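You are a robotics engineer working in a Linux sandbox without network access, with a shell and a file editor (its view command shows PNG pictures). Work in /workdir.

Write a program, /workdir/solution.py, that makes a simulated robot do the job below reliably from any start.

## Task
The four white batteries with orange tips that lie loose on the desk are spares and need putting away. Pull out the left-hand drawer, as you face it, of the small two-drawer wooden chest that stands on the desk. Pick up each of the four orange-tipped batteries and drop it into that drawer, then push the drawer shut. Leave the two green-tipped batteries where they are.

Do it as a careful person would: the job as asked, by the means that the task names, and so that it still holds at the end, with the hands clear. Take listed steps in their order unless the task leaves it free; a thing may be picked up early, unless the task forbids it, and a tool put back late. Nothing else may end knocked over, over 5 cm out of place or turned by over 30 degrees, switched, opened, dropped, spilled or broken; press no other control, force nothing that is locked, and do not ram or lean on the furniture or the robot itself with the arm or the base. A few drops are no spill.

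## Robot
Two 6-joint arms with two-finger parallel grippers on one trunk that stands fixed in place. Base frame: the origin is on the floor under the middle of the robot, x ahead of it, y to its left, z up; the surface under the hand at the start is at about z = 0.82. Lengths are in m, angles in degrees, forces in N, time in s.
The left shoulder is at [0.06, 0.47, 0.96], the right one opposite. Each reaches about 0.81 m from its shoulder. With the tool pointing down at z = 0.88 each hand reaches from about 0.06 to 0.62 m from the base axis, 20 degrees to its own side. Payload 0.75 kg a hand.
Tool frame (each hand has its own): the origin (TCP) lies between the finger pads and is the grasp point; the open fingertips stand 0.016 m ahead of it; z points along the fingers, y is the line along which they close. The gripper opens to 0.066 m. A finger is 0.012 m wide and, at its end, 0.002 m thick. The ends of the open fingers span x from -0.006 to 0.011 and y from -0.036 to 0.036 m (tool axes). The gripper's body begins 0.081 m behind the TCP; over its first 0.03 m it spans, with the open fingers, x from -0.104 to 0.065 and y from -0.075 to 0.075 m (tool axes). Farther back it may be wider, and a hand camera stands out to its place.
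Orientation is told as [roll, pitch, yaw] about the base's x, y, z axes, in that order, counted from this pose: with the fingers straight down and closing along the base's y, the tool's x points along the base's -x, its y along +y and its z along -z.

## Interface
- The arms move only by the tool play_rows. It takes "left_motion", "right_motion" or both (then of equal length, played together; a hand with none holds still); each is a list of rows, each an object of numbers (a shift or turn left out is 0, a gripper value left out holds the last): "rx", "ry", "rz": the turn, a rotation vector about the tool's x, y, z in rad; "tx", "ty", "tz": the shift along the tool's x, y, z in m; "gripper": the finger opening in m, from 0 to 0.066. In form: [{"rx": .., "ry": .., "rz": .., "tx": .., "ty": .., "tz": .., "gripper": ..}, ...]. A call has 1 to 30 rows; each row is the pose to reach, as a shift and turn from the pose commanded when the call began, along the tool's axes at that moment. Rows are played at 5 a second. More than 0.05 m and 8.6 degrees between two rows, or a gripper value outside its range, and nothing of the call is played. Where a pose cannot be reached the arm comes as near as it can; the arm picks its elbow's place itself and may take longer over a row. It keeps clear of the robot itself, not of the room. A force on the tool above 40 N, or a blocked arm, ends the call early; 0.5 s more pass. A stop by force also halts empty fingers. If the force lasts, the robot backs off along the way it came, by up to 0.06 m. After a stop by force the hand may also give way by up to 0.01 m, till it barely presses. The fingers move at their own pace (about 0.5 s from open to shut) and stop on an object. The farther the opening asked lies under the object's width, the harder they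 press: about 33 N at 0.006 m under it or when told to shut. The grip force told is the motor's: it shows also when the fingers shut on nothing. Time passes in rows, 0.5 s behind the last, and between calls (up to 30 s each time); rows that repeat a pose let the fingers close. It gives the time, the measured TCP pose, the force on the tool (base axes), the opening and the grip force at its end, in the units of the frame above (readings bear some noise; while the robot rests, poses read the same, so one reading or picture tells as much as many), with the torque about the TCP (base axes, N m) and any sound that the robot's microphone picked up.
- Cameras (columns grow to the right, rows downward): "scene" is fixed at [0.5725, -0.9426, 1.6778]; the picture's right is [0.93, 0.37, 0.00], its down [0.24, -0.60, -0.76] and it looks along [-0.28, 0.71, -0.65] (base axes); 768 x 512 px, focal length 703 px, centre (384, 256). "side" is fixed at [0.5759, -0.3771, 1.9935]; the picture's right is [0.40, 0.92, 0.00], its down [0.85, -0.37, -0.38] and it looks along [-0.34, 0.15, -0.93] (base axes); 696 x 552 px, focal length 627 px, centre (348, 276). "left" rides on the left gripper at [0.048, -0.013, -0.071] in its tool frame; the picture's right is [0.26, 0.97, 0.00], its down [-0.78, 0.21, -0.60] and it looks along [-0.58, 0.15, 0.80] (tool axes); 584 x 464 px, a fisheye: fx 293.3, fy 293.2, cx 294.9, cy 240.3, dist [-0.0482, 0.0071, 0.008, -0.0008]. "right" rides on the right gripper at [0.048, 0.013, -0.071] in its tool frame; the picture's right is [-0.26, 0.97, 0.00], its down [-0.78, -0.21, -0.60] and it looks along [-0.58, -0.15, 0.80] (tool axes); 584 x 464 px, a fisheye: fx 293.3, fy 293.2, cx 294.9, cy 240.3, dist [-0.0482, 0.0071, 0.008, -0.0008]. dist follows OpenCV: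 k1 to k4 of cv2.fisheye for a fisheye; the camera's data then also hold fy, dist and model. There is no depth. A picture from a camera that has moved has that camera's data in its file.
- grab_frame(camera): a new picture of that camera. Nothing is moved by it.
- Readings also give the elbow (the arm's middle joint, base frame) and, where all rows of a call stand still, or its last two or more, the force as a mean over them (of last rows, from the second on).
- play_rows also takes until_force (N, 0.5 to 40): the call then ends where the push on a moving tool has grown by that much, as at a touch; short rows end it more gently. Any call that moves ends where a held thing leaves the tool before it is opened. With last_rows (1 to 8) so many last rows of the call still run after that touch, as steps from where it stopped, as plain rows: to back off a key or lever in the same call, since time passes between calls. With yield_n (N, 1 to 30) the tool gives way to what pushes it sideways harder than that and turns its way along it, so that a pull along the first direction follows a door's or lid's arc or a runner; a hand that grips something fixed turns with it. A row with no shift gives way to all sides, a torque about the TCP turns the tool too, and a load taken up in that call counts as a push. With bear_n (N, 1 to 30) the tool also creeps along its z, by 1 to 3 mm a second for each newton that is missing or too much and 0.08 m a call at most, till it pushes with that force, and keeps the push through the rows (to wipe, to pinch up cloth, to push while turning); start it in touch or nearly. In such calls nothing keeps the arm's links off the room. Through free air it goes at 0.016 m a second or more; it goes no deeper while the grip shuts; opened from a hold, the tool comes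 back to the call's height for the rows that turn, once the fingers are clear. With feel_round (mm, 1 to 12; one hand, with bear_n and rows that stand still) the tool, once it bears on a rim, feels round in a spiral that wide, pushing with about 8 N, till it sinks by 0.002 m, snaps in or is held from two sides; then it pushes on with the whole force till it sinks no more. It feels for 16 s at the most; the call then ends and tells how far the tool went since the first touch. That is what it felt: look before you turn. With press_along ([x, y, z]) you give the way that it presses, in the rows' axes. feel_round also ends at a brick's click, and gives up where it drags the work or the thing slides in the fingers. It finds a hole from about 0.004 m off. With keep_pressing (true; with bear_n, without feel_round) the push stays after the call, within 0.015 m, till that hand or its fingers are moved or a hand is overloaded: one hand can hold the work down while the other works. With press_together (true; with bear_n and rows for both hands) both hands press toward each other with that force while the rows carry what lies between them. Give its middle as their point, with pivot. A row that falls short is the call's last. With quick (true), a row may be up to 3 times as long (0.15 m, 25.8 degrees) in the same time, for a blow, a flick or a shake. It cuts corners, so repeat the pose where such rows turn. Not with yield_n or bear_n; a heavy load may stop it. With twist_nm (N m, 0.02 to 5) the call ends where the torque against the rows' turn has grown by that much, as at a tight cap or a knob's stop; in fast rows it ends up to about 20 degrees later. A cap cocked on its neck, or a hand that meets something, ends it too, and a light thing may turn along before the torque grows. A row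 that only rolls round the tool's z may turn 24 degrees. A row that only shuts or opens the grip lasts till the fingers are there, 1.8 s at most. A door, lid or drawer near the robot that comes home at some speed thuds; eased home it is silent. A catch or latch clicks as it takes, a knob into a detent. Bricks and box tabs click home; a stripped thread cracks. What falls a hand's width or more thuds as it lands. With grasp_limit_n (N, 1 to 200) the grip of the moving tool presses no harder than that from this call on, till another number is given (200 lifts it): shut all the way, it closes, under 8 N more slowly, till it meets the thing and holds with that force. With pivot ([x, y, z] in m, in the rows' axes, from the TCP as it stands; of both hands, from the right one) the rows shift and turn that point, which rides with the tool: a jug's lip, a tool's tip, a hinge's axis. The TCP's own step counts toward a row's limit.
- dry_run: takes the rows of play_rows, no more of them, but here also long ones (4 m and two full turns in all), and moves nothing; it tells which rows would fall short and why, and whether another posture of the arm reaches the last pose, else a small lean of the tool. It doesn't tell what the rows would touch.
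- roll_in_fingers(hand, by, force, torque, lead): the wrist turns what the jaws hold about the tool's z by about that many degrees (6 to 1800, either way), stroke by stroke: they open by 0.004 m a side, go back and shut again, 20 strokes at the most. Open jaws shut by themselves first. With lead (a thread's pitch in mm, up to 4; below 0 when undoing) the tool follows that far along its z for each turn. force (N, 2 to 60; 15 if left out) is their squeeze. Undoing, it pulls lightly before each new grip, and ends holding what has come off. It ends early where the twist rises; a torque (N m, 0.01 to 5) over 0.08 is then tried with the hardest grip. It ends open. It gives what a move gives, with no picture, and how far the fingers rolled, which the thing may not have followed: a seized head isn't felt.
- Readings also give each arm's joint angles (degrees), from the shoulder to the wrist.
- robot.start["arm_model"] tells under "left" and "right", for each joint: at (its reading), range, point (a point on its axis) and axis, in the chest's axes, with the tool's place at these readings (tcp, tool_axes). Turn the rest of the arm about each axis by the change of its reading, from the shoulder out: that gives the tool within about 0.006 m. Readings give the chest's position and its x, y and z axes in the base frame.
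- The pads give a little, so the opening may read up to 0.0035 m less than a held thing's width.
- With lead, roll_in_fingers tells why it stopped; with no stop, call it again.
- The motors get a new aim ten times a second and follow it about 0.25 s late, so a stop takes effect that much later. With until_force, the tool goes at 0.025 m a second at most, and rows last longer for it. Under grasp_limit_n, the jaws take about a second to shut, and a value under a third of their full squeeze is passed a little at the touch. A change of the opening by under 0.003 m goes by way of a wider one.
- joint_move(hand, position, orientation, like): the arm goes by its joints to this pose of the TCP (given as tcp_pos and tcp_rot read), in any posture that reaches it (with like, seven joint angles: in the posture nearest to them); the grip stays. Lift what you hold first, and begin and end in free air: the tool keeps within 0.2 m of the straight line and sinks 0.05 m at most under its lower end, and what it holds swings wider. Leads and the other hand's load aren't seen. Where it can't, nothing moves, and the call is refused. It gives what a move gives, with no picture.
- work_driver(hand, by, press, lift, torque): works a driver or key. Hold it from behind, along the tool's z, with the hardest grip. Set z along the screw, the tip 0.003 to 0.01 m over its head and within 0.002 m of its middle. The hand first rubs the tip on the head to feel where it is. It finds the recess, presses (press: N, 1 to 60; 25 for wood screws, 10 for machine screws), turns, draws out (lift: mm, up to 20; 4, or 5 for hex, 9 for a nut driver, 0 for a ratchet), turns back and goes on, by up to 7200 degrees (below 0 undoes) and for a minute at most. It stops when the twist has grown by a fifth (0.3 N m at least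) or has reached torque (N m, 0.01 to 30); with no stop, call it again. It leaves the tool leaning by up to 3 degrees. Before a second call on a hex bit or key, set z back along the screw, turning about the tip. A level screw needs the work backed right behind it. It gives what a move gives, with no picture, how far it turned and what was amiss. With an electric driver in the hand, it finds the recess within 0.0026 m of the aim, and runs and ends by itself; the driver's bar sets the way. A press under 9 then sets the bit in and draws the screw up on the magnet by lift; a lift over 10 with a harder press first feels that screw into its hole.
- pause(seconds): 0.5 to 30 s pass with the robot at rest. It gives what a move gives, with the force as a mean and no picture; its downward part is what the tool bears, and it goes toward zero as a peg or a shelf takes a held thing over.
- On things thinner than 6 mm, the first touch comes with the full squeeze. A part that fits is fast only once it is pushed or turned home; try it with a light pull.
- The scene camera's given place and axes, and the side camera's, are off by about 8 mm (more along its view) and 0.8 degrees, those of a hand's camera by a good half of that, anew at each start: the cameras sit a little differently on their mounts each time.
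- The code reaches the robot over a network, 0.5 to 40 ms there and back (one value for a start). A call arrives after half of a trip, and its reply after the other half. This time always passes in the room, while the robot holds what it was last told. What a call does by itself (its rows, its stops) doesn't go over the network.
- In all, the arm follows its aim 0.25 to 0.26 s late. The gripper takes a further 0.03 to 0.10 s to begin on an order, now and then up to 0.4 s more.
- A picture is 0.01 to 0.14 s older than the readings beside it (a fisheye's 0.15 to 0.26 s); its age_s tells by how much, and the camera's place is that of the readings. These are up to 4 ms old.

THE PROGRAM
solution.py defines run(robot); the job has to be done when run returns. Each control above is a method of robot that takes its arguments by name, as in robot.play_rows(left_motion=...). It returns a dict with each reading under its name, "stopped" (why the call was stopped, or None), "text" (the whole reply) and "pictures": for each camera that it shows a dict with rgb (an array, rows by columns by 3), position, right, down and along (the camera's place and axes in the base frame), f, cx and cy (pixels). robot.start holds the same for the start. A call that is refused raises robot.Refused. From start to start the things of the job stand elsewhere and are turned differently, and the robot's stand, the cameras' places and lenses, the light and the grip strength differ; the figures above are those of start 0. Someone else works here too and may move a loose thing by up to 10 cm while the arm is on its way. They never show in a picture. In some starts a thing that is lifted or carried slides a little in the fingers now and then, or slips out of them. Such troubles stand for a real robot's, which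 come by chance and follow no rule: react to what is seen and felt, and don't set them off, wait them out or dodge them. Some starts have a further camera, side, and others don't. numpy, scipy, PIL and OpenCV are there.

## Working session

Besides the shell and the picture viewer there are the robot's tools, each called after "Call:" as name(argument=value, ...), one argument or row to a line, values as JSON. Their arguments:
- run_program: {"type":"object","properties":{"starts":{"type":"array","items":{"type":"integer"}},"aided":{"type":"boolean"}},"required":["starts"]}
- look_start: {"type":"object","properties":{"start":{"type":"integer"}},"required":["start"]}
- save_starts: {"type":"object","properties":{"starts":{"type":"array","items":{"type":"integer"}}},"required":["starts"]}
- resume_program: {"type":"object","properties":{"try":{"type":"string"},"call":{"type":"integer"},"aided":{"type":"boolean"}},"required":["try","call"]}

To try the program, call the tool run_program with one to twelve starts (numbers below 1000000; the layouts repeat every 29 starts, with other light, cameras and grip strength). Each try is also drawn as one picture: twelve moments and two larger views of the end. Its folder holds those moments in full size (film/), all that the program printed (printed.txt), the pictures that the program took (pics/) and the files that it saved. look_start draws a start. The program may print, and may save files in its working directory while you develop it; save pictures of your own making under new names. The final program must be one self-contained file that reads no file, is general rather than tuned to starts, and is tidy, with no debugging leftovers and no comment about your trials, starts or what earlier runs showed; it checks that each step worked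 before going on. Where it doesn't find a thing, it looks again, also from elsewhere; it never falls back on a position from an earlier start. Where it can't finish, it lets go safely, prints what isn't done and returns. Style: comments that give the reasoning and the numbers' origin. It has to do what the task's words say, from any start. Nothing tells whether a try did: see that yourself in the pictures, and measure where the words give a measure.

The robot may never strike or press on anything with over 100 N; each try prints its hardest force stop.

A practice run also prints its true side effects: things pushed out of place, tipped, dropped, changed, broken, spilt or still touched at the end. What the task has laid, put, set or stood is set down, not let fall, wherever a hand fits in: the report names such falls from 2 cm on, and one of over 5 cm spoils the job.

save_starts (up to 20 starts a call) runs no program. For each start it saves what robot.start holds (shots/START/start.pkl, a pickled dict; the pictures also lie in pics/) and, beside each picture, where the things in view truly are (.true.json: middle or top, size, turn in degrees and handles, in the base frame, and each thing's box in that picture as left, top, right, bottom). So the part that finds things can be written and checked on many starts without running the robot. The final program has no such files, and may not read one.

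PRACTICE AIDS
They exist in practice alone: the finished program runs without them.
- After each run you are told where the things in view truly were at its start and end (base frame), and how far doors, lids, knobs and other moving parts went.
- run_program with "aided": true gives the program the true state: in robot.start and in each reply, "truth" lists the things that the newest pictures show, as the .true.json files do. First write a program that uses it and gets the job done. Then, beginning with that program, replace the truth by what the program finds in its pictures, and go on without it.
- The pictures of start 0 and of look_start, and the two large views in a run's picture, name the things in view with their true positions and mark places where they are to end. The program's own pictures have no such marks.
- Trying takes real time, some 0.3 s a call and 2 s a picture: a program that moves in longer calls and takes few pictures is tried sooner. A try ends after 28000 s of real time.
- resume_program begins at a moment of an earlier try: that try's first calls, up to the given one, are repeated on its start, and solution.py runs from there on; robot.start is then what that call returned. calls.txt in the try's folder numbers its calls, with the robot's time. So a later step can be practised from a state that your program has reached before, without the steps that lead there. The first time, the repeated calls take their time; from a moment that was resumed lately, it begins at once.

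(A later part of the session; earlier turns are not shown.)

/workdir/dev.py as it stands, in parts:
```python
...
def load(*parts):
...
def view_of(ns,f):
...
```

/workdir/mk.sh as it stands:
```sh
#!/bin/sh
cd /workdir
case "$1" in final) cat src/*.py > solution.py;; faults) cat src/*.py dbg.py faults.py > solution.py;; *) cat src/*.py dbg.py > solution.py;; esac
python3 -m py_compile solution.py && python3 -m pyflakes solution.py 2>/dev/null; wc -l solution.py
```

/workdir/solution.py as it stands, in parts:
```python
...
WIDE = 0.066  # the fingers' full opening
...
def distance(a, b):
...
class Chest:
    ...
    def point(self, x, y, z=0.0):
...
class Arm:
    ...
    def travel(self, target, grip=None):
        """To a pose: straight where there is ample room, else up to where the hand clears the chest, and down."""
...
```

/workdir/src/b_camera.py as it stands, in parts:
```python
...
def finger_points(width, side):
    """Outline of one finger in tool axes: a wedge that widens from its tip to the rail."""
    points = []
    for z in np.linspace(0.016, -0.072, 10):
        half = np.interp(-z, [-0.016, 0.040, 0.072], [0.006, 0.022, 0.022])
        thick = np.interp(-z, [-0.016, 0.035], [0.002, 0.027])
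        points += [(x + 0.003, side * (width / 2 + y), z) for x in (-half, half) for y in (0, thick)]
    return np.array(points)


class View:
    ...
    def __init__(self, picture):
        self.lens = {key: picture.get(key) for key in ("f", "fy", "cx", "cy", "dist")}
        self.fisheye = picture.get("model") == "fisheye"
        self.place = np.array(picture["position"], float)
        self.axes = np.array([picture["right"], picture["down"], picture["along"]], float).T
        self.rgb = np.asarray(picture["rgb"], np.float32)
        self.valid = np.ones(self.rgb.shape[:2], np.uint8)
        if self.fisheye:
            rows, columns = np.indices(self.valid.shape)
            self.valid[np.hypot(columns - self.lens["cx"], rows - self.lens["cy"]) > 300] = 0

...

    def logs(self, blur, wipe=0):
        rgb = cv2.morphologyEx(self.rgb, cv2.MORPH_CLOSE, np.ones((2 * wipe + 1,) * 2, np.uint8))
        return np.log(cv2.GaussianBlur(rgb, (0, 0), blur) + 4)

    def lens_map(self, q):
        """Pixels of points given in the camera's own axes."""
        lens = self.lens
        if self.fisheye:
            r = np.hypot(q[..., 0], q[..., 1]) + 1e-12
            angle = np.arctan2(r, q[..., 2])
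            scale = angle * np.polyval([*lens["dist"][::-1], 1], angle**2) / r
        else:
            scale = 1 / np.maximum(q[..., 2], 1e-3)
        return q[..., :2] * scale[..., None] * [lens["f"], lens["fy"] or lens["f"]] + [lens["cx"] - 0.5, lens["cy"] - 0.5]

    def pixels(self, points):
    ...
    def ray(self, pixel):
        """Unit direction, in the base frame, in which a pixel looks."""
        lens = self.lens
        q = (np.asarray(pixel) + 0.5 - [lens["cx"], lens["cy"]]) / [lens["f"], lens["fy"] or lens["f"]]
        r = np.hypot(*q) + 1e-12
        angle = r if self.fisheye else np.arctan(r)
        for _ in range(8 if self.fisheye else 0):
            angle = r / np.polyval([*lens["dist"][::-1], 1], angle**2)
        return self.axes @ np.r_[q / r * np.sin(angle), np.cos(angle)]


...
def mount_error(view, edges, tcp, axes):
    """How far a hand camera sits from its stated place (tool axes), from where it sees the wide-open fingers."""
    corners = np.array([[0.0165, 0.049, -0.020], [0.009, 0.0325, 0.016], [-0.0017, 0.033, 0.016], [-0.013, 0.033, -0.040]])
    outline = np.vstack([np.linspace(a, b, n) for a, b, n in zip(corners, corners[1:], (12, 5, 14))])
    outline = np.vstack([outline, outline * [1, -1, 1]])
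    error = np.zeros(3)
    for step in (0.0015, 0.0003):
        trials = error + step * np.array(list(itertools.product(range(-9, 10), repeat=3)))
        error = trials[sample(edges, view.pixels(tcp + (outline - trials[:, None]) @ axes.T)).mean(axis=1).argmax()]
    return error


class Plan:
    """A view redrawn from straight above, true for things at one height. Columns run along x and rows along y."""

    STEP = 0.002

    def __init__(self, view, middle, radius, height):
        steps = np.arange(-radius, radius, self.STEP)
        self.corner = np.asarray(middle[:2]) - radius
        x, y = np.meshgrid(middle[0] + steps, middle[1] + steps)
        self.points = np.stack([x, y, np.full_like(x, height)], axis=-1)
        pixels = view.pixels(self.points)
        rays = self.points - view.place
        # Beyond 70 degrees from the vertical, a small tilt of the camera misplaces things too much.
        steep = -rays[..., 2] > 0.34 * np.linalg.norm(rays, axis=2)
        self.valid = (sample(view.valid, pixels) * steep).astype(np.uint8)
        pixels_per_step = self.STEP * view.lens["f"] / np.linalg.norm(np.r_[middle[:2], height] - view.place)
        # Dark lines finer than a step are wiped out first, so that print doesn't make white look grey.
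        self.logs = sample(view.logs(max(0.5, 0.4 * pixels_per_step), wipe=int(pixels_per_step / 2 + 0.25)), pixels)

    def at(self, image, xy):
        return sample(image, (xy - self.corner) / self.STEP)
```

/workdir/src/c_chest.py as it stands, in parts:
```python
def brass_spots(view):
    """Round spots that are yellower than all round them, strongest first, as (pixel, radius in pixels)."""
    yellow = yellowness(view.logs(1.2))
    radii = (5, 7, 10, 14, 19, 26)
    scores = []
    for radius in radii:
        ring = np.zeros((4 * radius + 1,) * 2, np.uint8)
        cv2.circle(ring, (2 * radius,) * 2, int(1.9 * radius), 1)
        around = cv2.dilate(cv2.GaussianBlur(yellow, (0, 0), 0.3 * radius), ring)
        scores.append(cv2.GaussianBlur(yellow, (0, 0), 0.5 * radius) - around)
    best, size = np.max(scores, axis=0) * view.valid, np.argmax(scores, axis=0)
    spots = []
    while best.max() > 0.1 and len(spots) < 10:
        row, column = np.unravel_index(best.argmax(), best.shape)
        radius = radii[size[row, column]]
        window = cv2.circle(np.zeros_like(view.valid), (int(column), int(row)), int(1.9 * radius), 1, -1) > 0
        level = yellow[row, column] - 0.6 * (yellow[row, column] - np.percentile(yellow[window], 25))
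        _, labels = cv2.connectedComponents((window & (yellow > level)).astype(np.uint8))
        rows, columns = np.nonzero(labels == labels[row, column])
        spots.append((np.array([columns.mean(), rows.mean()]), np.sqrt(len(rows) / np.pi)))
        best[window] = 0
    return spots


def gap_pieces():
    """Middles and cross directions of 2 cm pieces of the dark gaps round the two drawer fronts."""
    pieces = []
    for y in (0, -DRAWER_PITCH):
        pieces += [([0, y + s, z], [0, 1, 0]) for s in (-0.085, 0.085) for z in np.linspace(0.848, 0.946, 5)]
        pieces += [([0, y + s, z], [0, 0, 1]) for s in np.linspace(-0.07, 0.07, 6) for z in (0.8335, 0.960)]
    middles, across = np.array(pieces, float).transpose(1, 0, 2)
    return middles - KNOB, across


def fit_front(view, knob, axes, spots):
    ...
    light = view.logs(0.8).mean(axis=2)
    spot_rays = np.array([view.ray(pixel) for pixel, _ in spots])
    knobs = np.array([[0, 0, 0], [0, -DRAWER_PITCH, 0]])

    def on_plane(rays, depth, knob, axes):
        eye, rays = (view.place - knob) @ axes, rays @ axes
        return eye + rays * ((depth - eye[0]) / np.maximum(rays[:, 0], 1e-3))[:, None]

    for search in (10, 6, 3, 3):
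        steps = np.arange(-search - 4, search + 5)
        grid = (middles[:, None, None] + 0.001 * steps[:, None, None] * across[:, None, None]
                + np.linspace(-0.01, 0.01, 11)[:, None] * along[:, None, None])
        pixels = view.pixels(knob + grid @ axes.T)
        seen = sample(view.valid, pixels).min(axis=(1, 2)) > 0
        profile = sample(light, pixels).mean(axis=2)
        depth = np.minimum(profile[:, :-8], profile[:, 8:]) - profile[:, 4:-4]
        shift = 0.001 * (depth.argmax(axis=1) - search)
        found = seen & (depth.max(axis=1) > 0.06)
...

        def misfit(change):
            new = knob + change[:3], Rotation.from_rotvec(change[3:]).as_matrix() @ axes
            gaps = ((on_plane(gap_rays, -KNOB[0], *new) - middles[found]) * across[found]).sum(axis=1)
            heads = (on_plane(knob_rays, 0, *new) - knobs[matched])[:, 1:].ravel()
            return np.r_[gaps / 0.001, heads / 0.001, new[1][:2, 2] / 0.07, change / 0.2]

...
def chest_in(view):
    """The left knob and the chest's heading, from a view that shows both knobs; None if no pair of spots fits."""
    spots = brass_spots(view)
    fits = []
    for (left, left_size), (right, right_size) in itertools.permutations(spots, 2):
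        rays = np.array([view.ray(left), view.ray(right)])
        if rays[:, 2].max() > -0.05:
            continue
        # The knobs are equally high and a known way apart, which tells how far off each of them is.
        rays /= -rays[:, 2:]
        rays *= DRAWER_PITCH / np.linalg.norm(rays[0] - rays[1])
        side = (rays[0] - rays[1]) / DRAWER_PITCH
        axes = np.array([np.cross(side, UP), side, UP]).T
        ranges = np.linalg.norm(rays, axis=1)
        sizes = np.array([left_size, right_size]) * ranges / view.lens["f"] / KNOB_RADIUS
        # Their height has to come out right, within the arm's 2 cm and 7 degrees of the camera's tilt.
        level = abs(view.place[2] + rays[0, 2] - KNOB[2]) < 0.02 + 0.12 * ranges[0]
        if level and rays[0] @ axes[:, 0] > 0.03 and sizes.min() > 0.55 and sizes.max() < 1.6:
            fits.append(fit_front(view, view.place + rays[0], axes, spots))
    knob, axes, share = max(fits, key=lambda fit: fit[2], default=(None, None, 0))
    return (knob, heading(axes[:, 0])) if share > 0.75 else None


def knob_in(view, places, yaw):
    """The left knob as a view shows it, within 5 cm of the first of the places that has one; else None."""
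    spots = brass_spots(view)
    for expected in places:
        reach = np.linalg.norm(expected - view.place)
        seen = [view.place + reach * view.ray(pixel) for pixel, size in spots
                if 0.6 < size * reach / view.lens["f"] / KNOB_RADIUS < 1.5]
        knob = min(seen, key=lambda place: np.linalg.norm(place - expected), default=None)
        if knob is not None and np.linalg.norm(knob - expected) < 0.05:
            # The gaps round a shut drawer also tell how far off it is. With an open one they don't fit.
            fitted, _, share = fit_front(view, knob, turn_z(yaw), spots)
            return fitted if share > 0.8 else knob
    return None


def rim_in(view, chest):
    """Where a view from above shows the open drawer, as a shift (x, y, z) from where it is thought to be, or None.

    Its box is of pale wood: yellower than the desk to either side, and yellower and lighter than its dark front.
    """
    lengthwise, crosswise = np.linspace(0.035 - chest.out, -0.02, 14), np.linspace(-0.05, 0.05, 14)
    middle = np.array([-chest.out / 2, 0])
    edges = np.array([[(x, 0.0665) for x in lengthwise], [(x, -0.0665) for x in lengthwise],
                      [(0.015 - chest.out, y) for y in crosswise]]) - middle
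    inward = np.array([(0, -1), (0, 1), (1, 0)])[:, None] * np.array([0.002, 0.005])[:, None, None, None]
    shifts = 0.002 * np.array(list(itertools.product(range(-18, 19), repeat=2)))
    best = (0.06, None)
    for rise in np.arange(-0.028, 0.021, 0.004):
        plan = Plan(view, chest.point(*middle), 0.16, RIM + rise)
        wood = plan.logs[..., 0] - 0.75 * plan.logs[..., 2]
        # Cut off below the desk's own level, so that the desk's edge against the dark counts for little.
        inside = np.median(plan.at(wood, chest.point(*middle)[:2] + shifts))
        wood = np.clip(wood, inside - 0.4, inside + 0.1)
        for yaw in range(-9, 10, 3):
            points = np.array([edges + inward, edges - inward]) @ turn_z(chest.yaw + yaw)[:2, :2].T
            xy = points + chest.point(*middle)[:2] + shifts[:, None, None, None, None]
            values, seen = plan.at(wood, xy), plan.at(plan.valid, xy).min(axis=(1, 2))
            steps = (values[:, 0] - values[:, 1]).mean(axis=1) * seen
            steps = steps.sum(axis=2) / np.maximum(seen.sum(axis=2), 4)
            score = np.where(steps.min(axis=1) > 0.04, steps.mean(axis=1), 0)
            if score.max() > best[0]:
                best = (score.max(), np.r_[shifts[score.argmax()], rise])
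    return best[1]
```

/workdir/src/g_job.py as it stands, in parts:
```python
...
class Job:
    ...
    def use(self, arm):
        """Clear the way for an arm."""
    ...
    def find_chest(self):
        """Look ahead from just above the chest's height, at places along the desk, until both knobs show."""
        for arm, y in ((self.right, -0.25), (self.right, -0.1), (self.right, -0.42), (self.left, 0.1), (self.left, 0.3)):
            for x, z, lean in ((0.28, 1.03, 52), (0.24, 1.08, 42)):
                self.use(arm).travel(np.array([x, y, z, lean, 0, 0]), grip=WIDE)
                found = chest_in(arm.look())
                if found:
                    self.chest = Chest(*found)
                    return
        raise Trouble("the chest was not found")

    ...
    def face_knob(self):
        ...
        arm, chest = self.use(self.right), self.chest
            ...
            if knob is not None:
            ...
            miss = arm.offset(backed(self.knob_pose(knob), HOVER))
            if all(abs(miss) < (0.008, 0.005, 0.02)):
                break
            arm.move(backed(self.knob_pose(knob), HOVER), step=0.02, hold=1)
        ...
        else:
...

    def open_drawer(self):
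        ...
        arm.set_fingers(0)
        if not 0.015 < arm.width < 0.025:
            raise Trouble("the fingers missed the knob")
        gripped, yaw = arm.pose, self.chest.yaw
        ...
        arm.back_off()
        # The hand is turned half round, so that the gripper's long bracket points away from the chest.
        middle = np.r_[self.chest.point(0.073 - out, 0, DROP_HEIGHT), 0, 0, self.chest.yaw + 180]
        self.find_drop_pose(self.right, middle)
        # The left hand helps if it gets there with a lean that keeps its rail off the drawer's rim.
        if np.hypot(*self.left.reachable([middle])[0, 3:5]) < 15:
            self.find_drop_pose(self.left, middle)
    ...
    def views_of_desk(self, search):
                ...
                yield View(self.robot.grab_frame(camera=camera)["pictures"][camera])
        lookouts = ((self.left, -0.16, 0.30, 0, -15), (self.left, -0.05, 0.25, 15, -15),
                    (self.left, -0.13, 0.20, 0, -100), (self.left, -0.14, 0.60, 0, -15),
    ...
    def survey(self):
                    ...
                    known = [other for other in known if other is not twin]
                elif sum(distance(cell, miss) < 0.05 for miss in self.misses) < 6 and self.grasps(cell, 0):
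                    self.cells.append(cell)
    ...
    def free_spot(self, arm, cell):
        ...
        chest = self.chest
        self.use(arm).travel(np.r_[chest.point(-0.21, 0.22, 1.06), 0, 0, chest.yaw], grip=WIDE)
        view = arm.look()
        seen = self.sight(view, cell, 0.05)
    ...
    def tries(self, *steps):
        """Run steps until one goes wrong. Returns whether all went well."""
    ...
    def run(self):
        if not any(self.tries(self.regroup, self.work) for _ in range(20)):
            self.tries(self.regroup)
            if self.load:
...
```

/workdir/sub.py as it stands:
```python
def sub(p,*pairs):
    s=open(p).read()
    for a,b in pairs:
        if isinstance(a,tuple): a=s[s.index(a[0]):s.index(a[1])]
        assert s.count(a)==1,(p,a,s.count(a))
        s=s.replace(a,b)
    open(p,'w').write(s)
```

```bash
cd /workdir; grep -B5 -A2 TROUBLE runs/022_start34/log.txt | cut -c1-170; grep -A9 "drop_in" runs/022_start32/log.txt | cut -c1-150 | head -50
```

```text
#73 t=136.8 l [0.39, -0.066, 1.042] [16, -27, -180] err [0, -2, -4] F [-2, 4, 1] w 0.0119  
#74 t=137.7 l [0.391, -0.064, 0.992] [13, -22, 180] err [1, -1, 2] F [-11, 16, -5] w 0.0119  
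#75 t=142.3 l [0.388, -0.064, 0.897] [9, -14, 180] err [-1, 0, 5] F [-6, 10, 4] w 0.0119  
#76 t=143.6 l [0.383, -0.07, 0.899] [9, -15, 178] err [-5, -6, 2] F [-6, 2, 5] w 0.0248  
#77 t=144.7 l [0.382, -0.067, 0.91] [9, -16, 178] err [-2, 3, -136] F [-11, 18, -3] w 0.0259  stopped in row 3 (left hand): the force on the tool passed its limit at 40 N
TROUBLE stopped in row 3 (left hand): the force on the tool passed its limit at 40 N (the readings are from after the stop)
>> regroup
#78 t=145.8 l [0.38, -0.07, 0.909] [9, -16, 178] err [-2, -2, -1] F [-8, 11, 0] w 0.0311  
--
#123 t=219.0 l [0.392, -0.064, 1.049] [17, -27, 180] err [2, -1, 3] F [3, -4, 7] w 0.0127  
#124 t=219.9 l [0.389, -0.066, 0.99] [13, -22, 180] err [-1, -2, 0] F [-2, 5, 1] w 0.0124  
#125 t=224.5 l [0.386, -0.065, 0.893] [9, -14, 180] err [-4, -2, 1] F [-15, 23, -2] w 0.0124  
#126 t=225.8 l [0.384, -0.071, 0.895] [9, -15, 178] err [-2, -6, 2] F [-4, 4, 2] w 0.0238  
#127 t=226.8 l [0.383, -0.069, 0.905] [9, -16, 178] err [-1, 2, -141] F [-12, 22, 0] w 0.0235  stopped in row 3 (left hand): the force on the tool passed its limit at 40 
TROUBLE stopped in row 3 (left hand): the force on the tool passed its limit at 40 N (the readings are from after the stop)
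>> regroup
#128 t=228.2 l [0.382, -0.072, 0.904] [10, -16, 178] err [-1, -3, -1] F [-13, 21, -3] w 0.03  
#129 t=229.3 l [0.378, -0.07, 0.912] [9, -16, 178] err [5, -15, -49] F [-14, 22, -3] w 0.0281  stopped in row 3 (left hand): the force on the tool passed its limit at 40 
TROUBLE stopped in row 3 (left hand): the force on the tool passed its limit at 40 N (the readings are from after the stop)
>> regroup
#130 t=230.4 l [0.379, -0.071, 0.912] [9, -16, 178] err [2, -1, 0] F [-4, 5, 0] w 0.0332  
#131 t=231.6 l [0.374, -0.067, 0.922] [9, -16, 178] err [5, -12, -47] F [1, -2, 1] w 0.0359  stopped in row 4 (left hand): the force on the tool passed its limit at 40 N 
TROUBLE stopped in row 4 (left hand): the force on the tool passed its limit at 40 N (the readings are from after the stop)
>> regroup
#132 t=233.1 l [0.374, -0.068, 0.922] [9, -16, 178] err [-1, -1, 1] F [7, -13, 2] w 0.0389  
>> drop_in
#45 t=75.5 l [0.272, 0.183, 1.046] [-2, 2, 172] err [1, 0, 0] F [-1, 0, -9] w 0.0126  
#46 t=77.8 l [0.376, -0.066, 1.064] [17, -27, 172] err [-2, 4, 18] F [-14, 26, -10] w 0.0126  
#47 t=78.7 l [0.378, -0.074, 1.053] [16, -28, 179] err [-1, -4, 7] F [3, -5, 8] w 0.0126  
#48 t=79.9 l [0.378, -0.072, 0.991] [13, -22, -180] err [0, -2, 1] F [2, -5, 6] w 0.0126  
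#49 t=84.2 l [0.378, -0.067, 0.896] [9, -14, -180] err [0, 3, -4] F [-10, 17, -2] w 0.0126  
#50 t=85.5 l [0.377, -0.069, 0.896] [9, -14, 179] err [-2, -2, 0] F [-4, 5, 2] w 0.025  
#51 t=87.3 l [0.381, -0.069, 1.017] [14, -24, 180] err [4, 0, -29] F [-2, 1, -9] w 0.0254  
#52 t=88.4 l [0.381, -0.069, 1.018] [14, -24, 180] err [0, 0, 1] F [0, 2, -10] w 0.0655  
#53 picture left
--
>> drop_in
#67 t=114.0 l [0.388, 0.157, 1.047] [-2, 2, 84] err [1, 0, 1] F [-2, 1, -10] w 0.0126  
#68 t=116.2 l [0.375, -0.081, 1.068] [19, -31, 83] err [-3, 5, 22] F [-5, 10, -1] w 0.0126  
#69 t=122.7 l [0.377, -0.087, 1.046] [18, -31, -136] err [-1, -1, 0] F [-16, 27, -11] w 0.0126  
#70 t=124.5 l [0.378, -0.089, 1.045] [18, -31, -180] err [0, -3, -1] F [-12, 21, -8] w 0.0126  
#71 t=125.6 l [0.378, -0.087, 0.99] [14, -25, 179] err [0, -1, 0] F [-4, 6, 1] w 0.0126  
#72 t=129.9 l [0.378, -0.085, 0.898] [10, -18, 180] err [0, 1, -2] F [-18, 30, -3] w 0.0126  
#73 t=131.2 l [0.378, -0.085, 0.898] [10, -18, 180] err [1, -1, 0] F [-17, 29, -3] w 0.0267  
#74 t=132.9 l [0.38, -0.086, 1.018] [16, -28, -180] err [1, 0, -28] F [3, -4, -5] w 0.0267  
#75 t=134.0 l [0.38, -0.087, 1.022] [17, -28, -180] err [1, -2, 4] F [15, -26, 5] w 0.0657  
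--
>> drop_in
#90 t=158.3 l [0.249, 0.236, 1.045] [-7, 1, 90] err [1, -2, -1] F [0, 0, -8] w 0.012  
#91 t=160.9 l [0.378, -0.067, 1.064] [17, -27, 89] err [0, 3, 18] F [0, 0, 3] w 0.012  
#92 t=167.5 l [0.378, -0.071, 1.045] [16, -27, -135] err [0, -1, -1] F [-16, 27, -12] w 0.012  
#93 t=169.2 l [0.378, -0.072, 1.043] [16, -27, -180] err [0, -2, -3] F [5, -10, 9] w 0.012  
#94 t=170.3 l [0.377, -0.071, 0.995] [13, -22, 179] err [-1, -1, 5] F [-2, 2, 4] w 0.012  
#95 t=174.7 l [0.378, -0.069, 0.899] [9, -15, 180] err [0, 1, -1] F [2, -4, 7] w 0.012  
#96 t=175.8 l [0.378, -0.07, 0.899] [9, -15, 180] err [0, 0, -1] F [-15, 26, -2] w 0.0256  
#97 t=177.3 l [0.38, -0.071, 1.017] [14, -24, 180] err [2, -2, -29] F [14, -25, 5] w 0.0258  
#98 t=178.5 l [0.38, -0.071, 1.02] [14, -25, 180] err [0, 0, 4] F [-4, 6, -10] w 0.0659  
--
>> drop_in
#112 t=196.6 l [0.333, 0.231, 1.045] [-2, 1, -140] err [0, 0, -1] F [-1, -2, -8] w 0.0126  
#113 t=199.1 l [0.377, -0.083, 1.064] [18, -30, -140] err [-1, 3, 18] F [-13, 22, -8] w 0.0126  
#114 t=200.8 l [0.377, -0.089, 1.046] [18, -31, 180] err [-1, -3, 0] F [-9, 12, -5] w 0.0126  
#115 t=201.8 l [0.378, -0.086, 0.995] [14, -25, 180] err [0, -1, 5] F [-3, 6, 2] w 0.0126  
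#116 t=206.3 l [0.378, -0.085, 0.898] [10, -18, 180] err [0, 1, -2] F [-16, 28, -4] w 0.0126  
#117 t=207.6 l [0.378, -0.086, 0.898] [10, -18, 180] err [0, 0, 0] F [-11, 18, 0] w 0.0256  
#118 t=209.2 l [0.38, -0.088, 1.02] [16, -28, 180] err [1, -3, -26] F [7, -12, -2] w 0.0256  
#119 t=210.3 l [0.38, -0.088, 1.02] [16, -28, 180] err [1, 0, 0] F [12, -21, 3] w 0.0657  
#120 picture left
```

```bash
cd /workdir; cp -r src src_bak_022; cat > e1.py <<'EOF'
from sub import sub
sub('src/g_job.py',
("[0, 3:5]) < 15:", "[0, 3:5]) < 10:"),
("""        for arm, y in ((self.right, -0.25), (self.right, -0.1), (self.right, -0.42), (self.left, 0.1), (self.left, 0.3)):
            for x, z, lean in ((0.28, 1.03, 52), (0.24, 1.08, 42)):
""","""        # The places lie about a drawer's width apart, so that one of them faces the knobs wherever the chest stands.
        for arm, y in zip([self.right] * 3 + [self.left] * 2, (-0.25, -0.1, -0.42, 0.1, 0.3)):
            for x, z, lean in ((0.28, 1.03, 52), (0.24, 1.08, 42)):
"""),
("""            if all(abs(miss) < (0.008, 0.005, 0.02)):
""","""            # Within half the knob's radius across the fingers; the way along them is found by touch.
            if all(abs(miss) < (0.008, 0.005, 0.02)):
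"""),
("""        if not 0.015 < arm.width < 0.025:
""","""        # The knob is 20 mm across, and the soft pads make it read a little less.
        if not 0.015 < arm.width < 0.025:
"""),
("""        # The hand is turned half round, so that the gripper's long bracket points away from the chest.
""","""        # The middle of the drawer's open part. The hand is turned half round there, so that the gripper's long
        # bracket points away from the chest.
"""),
("""        lookouts = ((self.left, -0.16,""","""        # Over the desk's free strip in front of the chest and to both sides of it: x and y in the chest's frame, lean, yaw.
        lookouts = ((self.left, -0.16,"""),
("""                elif sum(distance(cell, miss) < 0.05""","""                # What six grasps in a row have missed is given up, so that it doesn't hold up the rest.
                elif sum(distance(cell, miss) < 0.05"""),
("""        self.use(arm).travel(np.r_[chest.point(-0.21, 0.22, 1.06), 0, 0, chest.yaw], grip=WIDE)
""","""        # The strip of desk to the left of the open drawer is where the two arms' reaches overlap.
        self.use(arm).travel(np.r_[chest.point(-0.21, 0.22, 1.06), 0, 0, chest.yaw], grip=WIDE)
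"""),
("""        if not any(self.tries(self.regroup, self.work) for _ in range(20)):
""","""        \"\"\"Work until all is done, starting afresh after each trouble. Failing that, leave things safe and say so.\"\"\"
        if not any(self.tries(self.regroup, self.work) for _ in range(20)):
"""),
)
sub('src/g_job.py',
("""        # Over the desk's free strip in front of the chest and to both sides of it: x and y in the chest's frame, lean, yaw.
""","""        # In front of the chest and to both sides of it, with views that overlap: x and y in its frame, lean and yaw.
"""))
sub('src/b_camera.py',
('''    """Outline of one finger in tool axes: a wedge that widens from its tip to the rail."""
''','''    """Outline of one finger in tool axes: a wedge from its stated tip, 12 mm by 2 mm, to 44 mm by 27 mm at the rail."""
'''),
("""        if self.fisheye:
            rows, columns""","""        if self.fisheye:
            # More than 300 pixels, or 60 degrees, from its middle a fisheye's picture is too coarse to use.
            rows, columns"""),
("""    def logs(self, blur, wipe=0):
""","""    def logs(self, blur, wipe=0):
        \"\"\"The picture with dark lines wiped out and blurred (both in pixels). Adding 4 keeps grain in black small.\"\"\"
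"""),
("""        return q[..., :2] * scale[..., None] * [lens["f"], lens["fy"] or lens["f"]] + [lens["cx"] - 0.5, lens["cy"] - 0.5]
""","""        return q[..., :2] * scale[..., None] * self.focal + self.centre
"""),
("""        self.lens = {key: picture.get(key) for key in ("f", "fy", "cx", "cy", "dist")}
        self.fisheye = picture.get("model") == "fisheye"
""","""        self.focal = np.array([picture["f"], picture.get("fy") or picture["f"]])
        # Arrays count from the middle of the first pixel, the camera's data from its corner.
        self.centre = np.array([picture["cx"], picture["cy"]]) - 0.5
        self.fisheye = picture.get("model") == "fisheye"
        self.distortion = [*picture["dist"][::-1], 1] if self.fisheye else None
"""),
("""np.hypot(columns - self.lens["cx"], rows - self.lens["cy"])""", "np.hypot(columns - self.centre[0], rows - self.centre[1])"),
("""        lens = self.lens
        if self.fisheye:""","""        if self.fisheye:"""),
("""np.polyval([*lens["dist"][::-1], 1], angle**2) / r""","np.polyval(self.distortion, angle**2) / r"),
("""        lens = self.lens
        q = (np.asarray(pixel) + 0.5 - [lens["cx"], lens["cy"]]) / [lens["f"], lens["fy"] or lens["f"]]
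""","""        q = (pixel - self.centre) / self.focal
"""),
("""r / np.polyval([*lens["dist"][::-1], 1], angle**2)""","r / np.polyval(self.distortion, angle**2)"),
("""    corners = np.array([[0.0165, 0.049, -0.020], [0.009, 0.0325, 0.016], [-0.0017, 0.033, 0.016], [-0.013, 0.033, -0.040]])
""","""    # A finger's outline as that camera sees it: down the outer edge, across the tip and up the inner edge.
    corners = np.array([[16.5, 49, -20], [9, 32.5, 16], [-1.7, 33, 16], [-13, 33, -40]]) / 1000
"""),
("""    for step in (0.0015, 0.0003):
""","""    # The coarse search spans 13 mm each way, three times the stated error of the mount.
    for step in (0.0015, 0.0003):
"""),
("    STEP = 0.002\n","    STEP = 0.002  # seven steps across a battery\n"),
('self.STEP * view.lens["f"] /', 'self.STEP * view.focal[0] /'),
)
sub('src/c_chest.py',
("""    radii = (5, 7, 10, 14, 19, 26)
""","""    radii = (5, 7, 10, 14, 19, 26)  # a knob as a hand camera sees it from 0.6 m down to 0.11 m
"""),
("""    while best.max() > 0.1 and len(spots) < 10:
""","""    # The limit is kept low, a tenth in the ratio of the colours; the fit to the chest's front weeds out false spots.
    while best.max() > 0.1 and len(spots) < 10:
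"""),
("""        level = yellow[row""","""        # The spot's outline is drawn a little over halfway from its own colour to its surroundings'.
        level = yellow[row"""),
('''round the two drawer fronts."""''','''round the two fronts, each 170 by 126 mm."""'''),
("""    for search in (10, 6, 3, 3):
""","""    # Each gap is sought within so many millimetres, as a line darker than the wood 4 mm to either side of it.
    for search in (10, 6, 3, 3):
"""),
("""        def misfit(change):
""","""        def misfit(change):
            \"\"\"Gaps and knobs are seen to 1 mm; the chest stands level, within the camera's tilt of 4 degrees.\"\"\"
"""),
('ranges / view.lens["f"]','ranges / view.focal[0]'),
('reach / view.lens["f"]','reach / view.focal[0]'),
("""    shifts = 0.002 * np""","""    # The search covers the errors of the arm's readings: 36 mm each way, 2 to 3 cm in height and 9 degrees.
    shifts = 0.002 * np"""),
("""            score = np.where(steps.min""","""            # All three edges have to show, each as a step of some hundredths, which is more than the wood's grain.
            score = np.where(steps.min"""),
)
EOF
python3 e1.py && ./mk.sh final && awk 'length>120{print FILENAME": "FNR": "length}' solution.py; grep -n "\.lens\b\|lens\[" solution.py; grep -ln "\.lens\b\|'lens'\|\"lens\"" *.py; cat t13.py
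```

```text
1140 solution.py
e1.py
# strict detection in the fixed cameras of saved starts against the truth
from dev import *
import json,sys
ns=load()
tot={'scene':[0,0],'side':[0,0]}; fp=[]; err={'scene':[],'side':[]}
for d in sorted(glob.glob('shots/*'),key=lambda d:int(d[6:])):
    st=pickle.load(open(d+'/start.pkl','rb')); cells={}
    for f in glob.glob(d+'/pics/*.true.json'):
        T=json.load(open(f)); T=T if isinstance(T,list) else T.get('things',T)
        for t in T:
            if t['name'].startswith('orange-tipped'): cells[tuple(np.round(t['centre'][:2],3))]=1
    C=np.array(list(cells)); out=[]
    for cam in tot:
        found=ns['cells_in'](ns['View'](st['pictures'][cam]),np.array([.4,0]),.8); hit=0
        for c in found:
            e=np.hypot(*(C-c[:2]).T).min()
            if e<.06: hit+=1; err[cam].append(e)
            else: fp.append((d,cam,c.round(2).tolist()))
        tot[cam][0]+=hit; tot[cam][1]+=len(C); out.append(hit)
    print(d[6:],out,end='; ')
print('\n',tot,fp,{k:np.round(np.percentile(v,[50,90,100]),3) for k,v in err.items()})
```

```bash
cd /workdir; cat dev.py | head -30; cat > t18.py <<'EOF'
# old against new source on saved starts
import glob,pickle,numpy as np,types
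def ld(d):
    ns={}; exec("".join(open(f).read() for f in sorted(glob.glob(d+'/*.py'))),ns); return ns
A,B=ld('src_bak_022'),ld('src')
worst=0
for d in sorted(glob.glob('shots/*'))[:12]:
    st=pickle.load(open(d+'/start.pkl','rb')); out=[]
    for ns in (A,B):
        job=ns['Job'](types.SimpleNamespace(start=st))
        r=[job.left.mount,job.right.mount]
        for cam in ('scene','side'):
            r+=ns['cells_in'](ns['View'](st['pictures'][cam]),np.array([.4,0]),.8)
        v=job.left.view_of(st['pictures']['left']); r+=ns['cells_in'](v,np.array([.3,.15]),.3); r.append(v.ray(np.array([100.,50.])))
        out.append(np.array(r))
    print(d,out[0].shape,out[1].shape,abs(out[0]-out[1]).max() if out[0].shape==out[1].shape else None)
EOF
python3 t18.py
```

```text
import glob, pickle, numpy as np, cv2, os
def load(*parts):
    ns={'open':lambda *a:open('/dev/null','w')}
    src=''.join(open(f).read() for f in sorted(glob.glob('/workdir/src/*.py')) if not parts or os.path.basename(f)[0] in parts)
    exec(compile(src,'sol','exec'),ns); return ns
def view_of(ns,f):
    r=pickle.load(open(f,'rb')); cam,p=list(r['pictures'].items())[0]; st=r['state']; fingers=()
    if cam in('left','right'):
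        R=ns['tool_axes'](st[cam+'_tcp_rot']); T=np.array(st[cam+'_tcp_pos'])
        fingers=[T+ns['finger_points'](st[cam+'_width'],s)@R.T for s in(-1,1)]
    v=ns['View'](p)
    for f in fingers: v.hide(f)
    return v,r
def sheet(ims,nc,out):
    H=max(i.shape[0] for i in ims); W=max(i.shape[1] for i in ims)
    ims=[np.pad(i,((0,H-i.shape[0]),(0,W-i.shape[1]),(0,0))) for i in ims]
    while len(ims)%nc: ims.append(ims[0]*0)
    cv2.imwrite(out,np.vstack([np.hstack(ims[i:i+nc]) for i in range(0,len(ims),nc)]))
def bgr(v,g=.6): return np.ascontiguousarray((255*(v.rgb[...,::-1]/255)**g).astype(np.uint8))
def saved(ns,f):
    st,ch=pickle.load(open(f,'rb')); v=ns['View'].__new__(ns['View']); v.__dict__.update(st); v.rgb=v.rgb.astype(np.float32); c=None
    if ch: c=ns['Chest'].__new__(ns['Chest']); c.__dict__.update(ch)
    return v,c
shots/0 (15, 3) (15, 3) 0.0
shots/1 (14, 3) (14, 3) 0.0
shots/10 (14, 3) (14, 3) 0.0
shots/1006 (15, 3) (15, 3) 0.0
shots/101 (15, 3) (15, 3) 0.0
shots/11 (15, 3) (15, 3) 0.0
shots/12 (15, 3) (15, 3) 0.0
shots/123456 (15, 3) (15, 3) 0.0
shots/13 (15, 3) (15, 3) 0.0
shots/14 (15, 3) (15, 3) 0.0
shots/15 (15, 3) (15, 3) 0.0
shots/16 (15, 3) (15, 3) 0.0
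```

```bash
cd /workdir; sed -n 66,330p solution.py; grep -n -i "trial\|start [0-9]\|debug\|earlier\|run [0-9]\|open(" solution.py
```

```text
def turn_z(degrees):
    return Rotation.from_euler("z", degrees, degrees=True).as_matrix()


def tool_axes(roll_pitch_yaw):
    return Rotation.from_euler("xyz", roll_pitch_yaw, degrees=True).as_matrix() @ np.diag([-1.0, 1.0, -1.0])


def finger_points(width, side):
    """Outline of one finger in tool axes: a wedge from its stated tip, 12 mm by 2 mm, to 44 mm by 27 mm at the rail."""
    points = []
    for z in np.linspace(0.016, -0.072, 10):
        half = np.interp(-z, [-0.016, 0.040, 0.072], [0.006, 0.022, 0.022])
        thick = np.interp(-z, [-0.016, 0.035], [0.002, 0.027])
        points += [(x + 0.003, side * (width / 2 + y), z) for x in (-half, half) for y in (0, thick)]
    return np.array(points)


class View:
    """A picture with its camera's place. Colours are kept as logarithms, so that shade and colour cast only add."""

    def __init__(self, picture):
        self.focal = np.array([picture["f"], picture.get("fy") or picture["f"]])
        # Arrays count from the middle of the first pixel, the camera's data from its corner.
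        self.centre = np.array([picture["cx"], picture["cy"]]) - 0.5
        self.fisheye = picture.get("model") == "fisheye"
        self.distortion = [*picture["dist"][::-1], 1] if self.fisheye else None
        self.place = np.array(picture["position"], float)
        self.axes = np.array([picture["right"], picture["down"], picture["along"]], float).T
        self.rgb = np.asarray(picture["rgb"], np.float32)
        self.valid = np.ones(self.rgb.shape[:2], np.uint8)
        if self.fisheye:
            # More than 300 pixels, or 60 degrees, from its middle a fisheye's picture is too coarse to use.
            rows, columns = np.indices(self.valid.shape)
            self.valid[np.hypot(columns - self.centre[0], rows - self.centre[1]) > 300] = 0

    def hide(self, points):
        outline = cv2.convexHull(np.clip(self.pixels(points), -2000, 2000).astype(np.int32))
        cv2.fillConvexPoly(self.valid, outline, 0)

    def logs(self, blur, wipe=0):
        """The picture with dark lines wiped out and blurred (both in pixels). Adding 4 keeps grain in black small."""
        rgb = cv2.morphologyEx(self.rgb, cv2.MORPH_CLOSE, np.ones((2 * wipe + 1,) * 2, np.uint8))
        return np.log(cv2.GaussianBlur(rgb, (0, 0), blur) + 4)

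    def lens_map(self, q):
        """Pixels of points given in the camera's own axes."""
        if self.fisheye:
            r = np.hypot(q[..., 0], q[..., 1]) + 1e-12
            angle = np.arctan2(r, q[..., 2])
            scale = angle * np.polyval(self.distortion, angle**2) / r
        else:
            scale = 1 / np.maximum(q[..., 2], 1e-3)
        return q[..., :2] * scale[..., None] * self.focal + self.centre

    def pixels(self, points):
        return self.lens_map((np.asarray(points) - self.place) @ self.axes)

    def ray(self, pixel):
        """Unit direction, in the base frame, in which a pixel looks."""
        q = (pixel - self.centre) / self.focal
        r = np.hypot(*q) + 1e-12
        angle = r if self.fisheye else np.arctan(r)
        for _ in range(8 if self.fisheye else 0):
            angle = r / np.polyval(self.distortion, angle**2)
        return self.axes @ np.r_[q / r * np.sin(angle), np.cos(angle)]


def sample(image, pixels):
    """Image values at fractional pixels (any array of column, row pairs); 0 outside the image."""
    grid = np.asarray(pixels, np.float32)
    flat = grid.reshape(-1, grid.shape[-2], 2)
    values = cv2.remap(image, flat[..., 0], flat[..., 1], cv2.INTER_LINEAR)
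    return values.reshape(grid.shape[:-1] + image.shape[2:])


def edge_strength(view):
    logs = view.logs(1.2)
    slope = np.hypot(cv2.Sobel(logs, -1, 1, 0), cv2.Sobel(logs, -1, 0, 1))
    return np.tanh(np.linalg.norm(slope, axis=2))


def mount_error(view, edges, tcp, axes):
    """How far a hand camera sits from its stated place (tool axes), from where it sees the wide-open fingers."""
    # A finger's outline as that camera sees it: down the outer edge, across the tip and up the inner edge.
    corners = np.array([[16.5, 49, -20], [9, 32.5, 16], [-1.7, 33, 16], [-13, 33, -40]]) / 1000
    outline = np.vstack([np.linspace(a, b, n) for a, b, n in zip(corners, corners[1:], (12, 5, 14))])
    outline = np.vstack([outline, outline * [1, -1, 1]])
    error = np.zeros(3)
    # The coarse search spans 13 mm each way, three times the stated error of the mount.
    for step in (0.0015, 0.0003):
        trials = error + step * np.array(list(itertools.product(range(-9, 10), repeat=3)))
        error = trials[sample(edges, view.pixels(tcp + (outline - trials[:, None]) @ axes.T)).mean(axis=1).argmax()]
    return error


class Plan:
    """A view redrawn from straight above, true for things at one height. Columns run along x and rows along y."""

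    STEP = 0.002  # seven steps across a battery

    def __init__(self, view, middle, radius, height):
        steps = np.arange(-radius, radius, self.STEP)
        self.corner = np.asarray(middle[:2]) - radius
        x, y = np.meshgrid(middle[0] + steps, middle[1] + steps)
        self.points = np.stack([x, y, np.full_like(x, height)], axis=-1)
        pixels = view.pixels(self.points)
        rays = self.points - view.place
        # Beyond 70 degrees from the vertical, a small tilt of the camera misplaces things too much.
        steep = -rays[..., 2] > 0.34 * np.linalg.norm(rays, axis=2)
        self.valid = (sample(view.valid, pixels) * steep).astype(np.uint8)
        pixels_per_step = self.STEP * view.focal[0] / np.linalg.norm(np.r_[middle[:2], height] - view.place)
        # Dark lines finer than a step are wiped out first, so that print doesn't make white look grey.
        self.logs = sample(view.logs(max(0.5, 0.4 * pixels_per_step), wipe=int(pixels_per_step / 2 + 0.25)), pixels)

    def at(self, image, xy):
        return sample(image, (xy - self.corner) / self.STEP)


def brass_spots(view):
    """Round spots that are yellower than all round them, strongest first, as (pixel, radius in pixels)."""
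    yellow = yellowness(view.logs(1.2))
    radii = (5, 7, 10, 14, 19, 26)  # a knob as a hand camera sees it from 0.6 m down to 0.11 m
    scores = []
    for radius in radii:
        ring = np.zeros((4 * radius + 1,) * 2, np.uint8)
        cv2.circle(ring, (2 * radius,) * 2, int(1.9 * radius), 1)
        around = cv2.dilate(cv2.GaussianBlur(yellow, (0, 0), 0.3 * radius), ring)
        scores.append(cv2.GaussianBlur(yellow, (0, 0), 0.5 * radius) - around)
    best, size = np.max(scores, axis=0) * view.valid, np.argmax(scores, axis=0)
    spots = []
    # The limit is kept low, a tenth in the ratio of the colours; the fit to the chest's front weeds out false spots.
    while best.max() > 0.1 and len(spots) < 10:
        row, column = np.unravel_index(best.argmax(), best.shape)
        radius = radii[size[row, column]]
        window = cv2.circle(np.zeros_like(view.valid), (int(column), int(row)), int(1.9 * radius), 1, -1) > 0
        # The spot's outline is drawn a little over halfway from its own colour to its surroundings'.
        level = yellow[row, column] - 0.6 * (yellow[row, column] - np.percentile(yellow[window], 25))
        _, labels = cv2.connectedComponents((window & (yellow > level)).astype(np.uint8))
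        rows, columns = np.nonzero(labels == labels[row, column])
        spots.append((np.array([columns.mean(), rows.mean()]), np.sqrt(len(rows) / np.pi)))
        best[window] = 0
    return spots


def gap_pieces():
    """Middles and cross directions of 2 cm pieces of the dark gaps round the two fronts, each 170 by 126 mm."""
    pieces = []
    for y in (0, -DRAWER_PITCH):
        pieces += [([0, y + s, z], [0, 1, 0]) for s in (-0.085, 0.085) for z in np.linspace(0.848, 0.946, 5)]
        pieces += [([0, y + s, z], [0, 0, 1]) for s in np.linspace(-0.07, 0.07, 6) for z in (0.8335, 0.960)]
    middles, across = np.array(pieces, float).transpose(1, 0, 2)
    return middles - KNOB, across


def fit_front(view, knob, axes, spots):
    """Refine the left knob's place and the chest's axes, as this camera sees them, on the knobs and the gaps.

    Also gives the share of the visible gap pieces that lie where the fit has them.
    """
    middles, across = gap_pieces()
    along = np.cross(across, [1, 0, 0])
    light = view.logs(0.8).mean(axis=2)
    spot_rays = np.array([view.ray(pixel) for pixel, _ in spots])
    knobs = np.array([[0, 0, 0], [0, -DRAWER_PITCH, 0]])

    def on_plane(rays, depth, knob, axes):
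        eye, rays = (view.place - knob) @ axes, rays @ axes
        return eye + rays * ((depth - eye[0]) / np.maximum(rays[:, 0], 1e-3))[:, None]

    # Each gap is sought within so many millimetres, as a line darker than the wood 4 mm to either side of it.
    for search in (10, 6, 3, 3):
        steps = np.arange(-search - 4, search + 5)
        grid = (middles[:, None, None] + 0.001 * steps[:, None, None] * across[:, None, None]
                + np.linspace(-0.01, 0.01, 11)[:, None] * along[:, None, None])
        pixels = view.pixels(knob + grid @ axes.T)
        seen = sample(view.valid, pixels).min(axis=(1, 2)) > 0
        profile = sample(light, pixels).mean(axis=2)
        depth = np.minimum(profile[:, :-8], profile[:, 8:]) - profile[:, 4:-4]
        shift = 0.001 * (depth.argmax(axis=1) - search)
        found = seen & (depth.max(axis=1) > 0.06)
        gap_rays = (knob + (middles + shift[:, None] * across) @ axes.T - view.place)[found]
        apart = np.linalg.norm(on_plane(spot_rays, 0, knob, axes) - knobs[:, None], axis=2)
        matched = apart.min(axis=1) < 0.025
        knob_rays = spot_rays[apart.argmin(axis=1)[matched]]

        def misfit(change):
            """Gaps and knobs are seen to 1 mm; the chest stands level, within the camera's tilt of 4 degrees."""
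            new = knob + change[:3], Rotation.from_rotvec(change[3:]).as_matrix() @ axes
            gaps = ((on_plane(gap_rays, -KNOB[0], *new) - middles[found]) * across[found]).sum(axis=1)
            heads = (on_plane(knob_rays, 0, *new) - knobs[matched])[:, 1:].ravel()
            return np.r_[gaps / 0.001, heads / 0.001, new[1][:2, 2] / 0.07, change / 0.2]

        change = least_squares(misfit, np.zeros(6), loss="soft_l1", x_scale=0.01).x
        knob, axes = knob + change[:3], Rotation.from_rotvec(change[3:]).as_matrix() @ axes
    share = (found & (abs(shift) < 0.0021)).sum() / max(seen.sum(), 12) if matched[0] else 0
    return knob, axes, share


def chest_in(view):
    """The left knob and the chest's heading, from a view that shows both knobs; None if no pair of spots fits."""
    spots = brass_spots(view)
    fits = []
    for (left, left_size), (right, right_size) in itertools.permutations(spots, 2):
        rays = np.array([view.ray(left), view.ray(right)])
        if rays[:, 2].max() > -0.05:
            continue
        # The knobs are equally high and a known way apart, which tells how far off each of them is.
        rays /= -rays[:, 2:]
        rays *= DRAWER_PITCH / np.linalg.norm(rays[0] - rays[1])
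        side = (rays[0] - rays[1]) / DRAWER_PITCH
        axes = np.array([np.cross(side, UP), side, UP]).T
        ranges = np.linalg.norm(rays, axis=1)
        sizes = np.array([left_size, right_size]) * ranges / view.focal[0] / KNOB_RADIUS
        # Their height has to come out right, within the arm's 2 cm and 7 degrees of the camera's tilt.
        level = abs(view.place[2] + rays[0, 2] - KNOB[2]) < 0.02 + 0.12 * ranges[0]
        if level and rays[0] @ axes[:, 0] > 0.03 and sizes.min() > 0.55 and sizes.max() < 1.6:
            fits.append(fit_front(view, view.place + rays[0], axes, spots))
    knob, axes, share = max(fits, key=lambda fit: fit[2], default=(None, None, 0))
    return (knob, heading(axes[:, 0])) if share > 0.75 else None


def knob_in(view, places, yaw):
    """The left knob as a view shows it, within 5 cm of the first of the places that has one; else None."""
    spots = brass_spots(view)
    for expected in places:
        reach = np.linalg.norm(expected - view.place)
        seen = [view.place + reach * view.ray(pixel) for pixel, size in spots
                if 0.6 < size * reach / view.focal[0] / KNOB_RADIUS < 1.5]
        knob = min(seen, key=lambda place: np.linalg.norm(place - expected), default=None)
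        if knob is not None and np.linalg.norm(knob - expected) < 0.05:
            # The gaps round a shut drawer also tell how far off it is. With an open one they don't fit.
            fitted, _, share = fit_front(view, knob, turn_z(yaw), spots)
            return fitted if share > 0.8 else knob
    return None


def rim_in(view, chest):
    """Where a view from above shows the open drawer, as a shift (x, y, z) from where it is thought to be, or None.

    Its box is of pale wood: yellower than the desk to either side, and yellower and lighter than its dark front.
    """
    lengthwise, crosswise = np.linspace(0.035 - chest.out, -0.02, 14), np.linspace(-0.05, 0.05, 14)
    middle = np.array([-chest.out / 2, 0])
    edges = np.array([[(x, 0.0665) for x in lengthwise], [(x, -0.0665) for x in lengthwise],
                      [(0.015 - chest.out, y) for y in crosswise]]) - middle
    inward = np.array([(0, -1), (0, 1), (1, 0)])[:, None] * np.array([0.002, 0.005])[:, None, None, None]
    # The search covers the errors of the arm's readings: 36 mm each way, 2 to 3 cm in height and 9 degrees.
    shifts = 0.002 * np.array(list(itertools.product(range(-18, 19), repeat=2)))
    best = (0.06, None)
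    for rise in np.arange(-0.028, 0.021, 0.004):
        plan = Plan(view, chest.point(*middle), 0.16, RIM + rise)
        wood = plan.logs[..., 0] - 0.75 * plan.logs[..., 2]
        # Cut off below the desk's own level, so that the desk's edge against the dark counts for little.
        inside = np.median(plan.at(wood, chest.point(*middle)[:2] + shifts))
        wood = np.clip(wood, inside - 0.4, inside + 0.1)
        for yaw in range(-9, 10, 3):
            points = np.array([edges + inward, edges - inward]) @ turn_z(chest.yaw + yaw)[:2, :2].T
            xy = points + chest.point(*middle)[:2] + shifts[:, None, None, None, None]
            values, seen = plan.at(wood, xy), plan.at(plan.valid, xy).min(axis=(1, 2))
            steps = (values[:, 0] - values[:, 1]).mean(axis=1) * seen
            steps = steps.sum(axis=2) / np.maximum(seen.sum(axis=2), 4)
            # All three edges have to show, each as a step of some hundredths, which is more than the wood's grain.
            score = np.where(steps.min(axis=1) > 0.04, steps.mean(axis=1), 0)
158:        trials = error + step * np.array(list(itertools.product(range(-9, 10), repeat=3)))
159:        error = trials[sample(edges, view.pixels(tcp + (outline - trials[:, None]) @ axes.T)).mean(axis=1).argmax()]
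```

```bash
cd /workdir; sed -i 's/trials/guesses/g' src/b_camera.py && ./mk.sh final && awk 'length>120{print FILENAME": "FNR": "length}' solution.py; md5sum solution.py; for s in 29000 58047 87078 116108 145142 174148 203181 232227 261251 290273 319292 348346; do echo -n "$s:$((s%29)) "; done
```

```text
1140 solution.py
3668052727300198d162ba22f0072eb1  solution.py
29000:0 58047:18 87078:20 116108:21 145142:26 174148:3 203181:7 232227:24 261251:19 290273:12 319292:2 348346:27 
```

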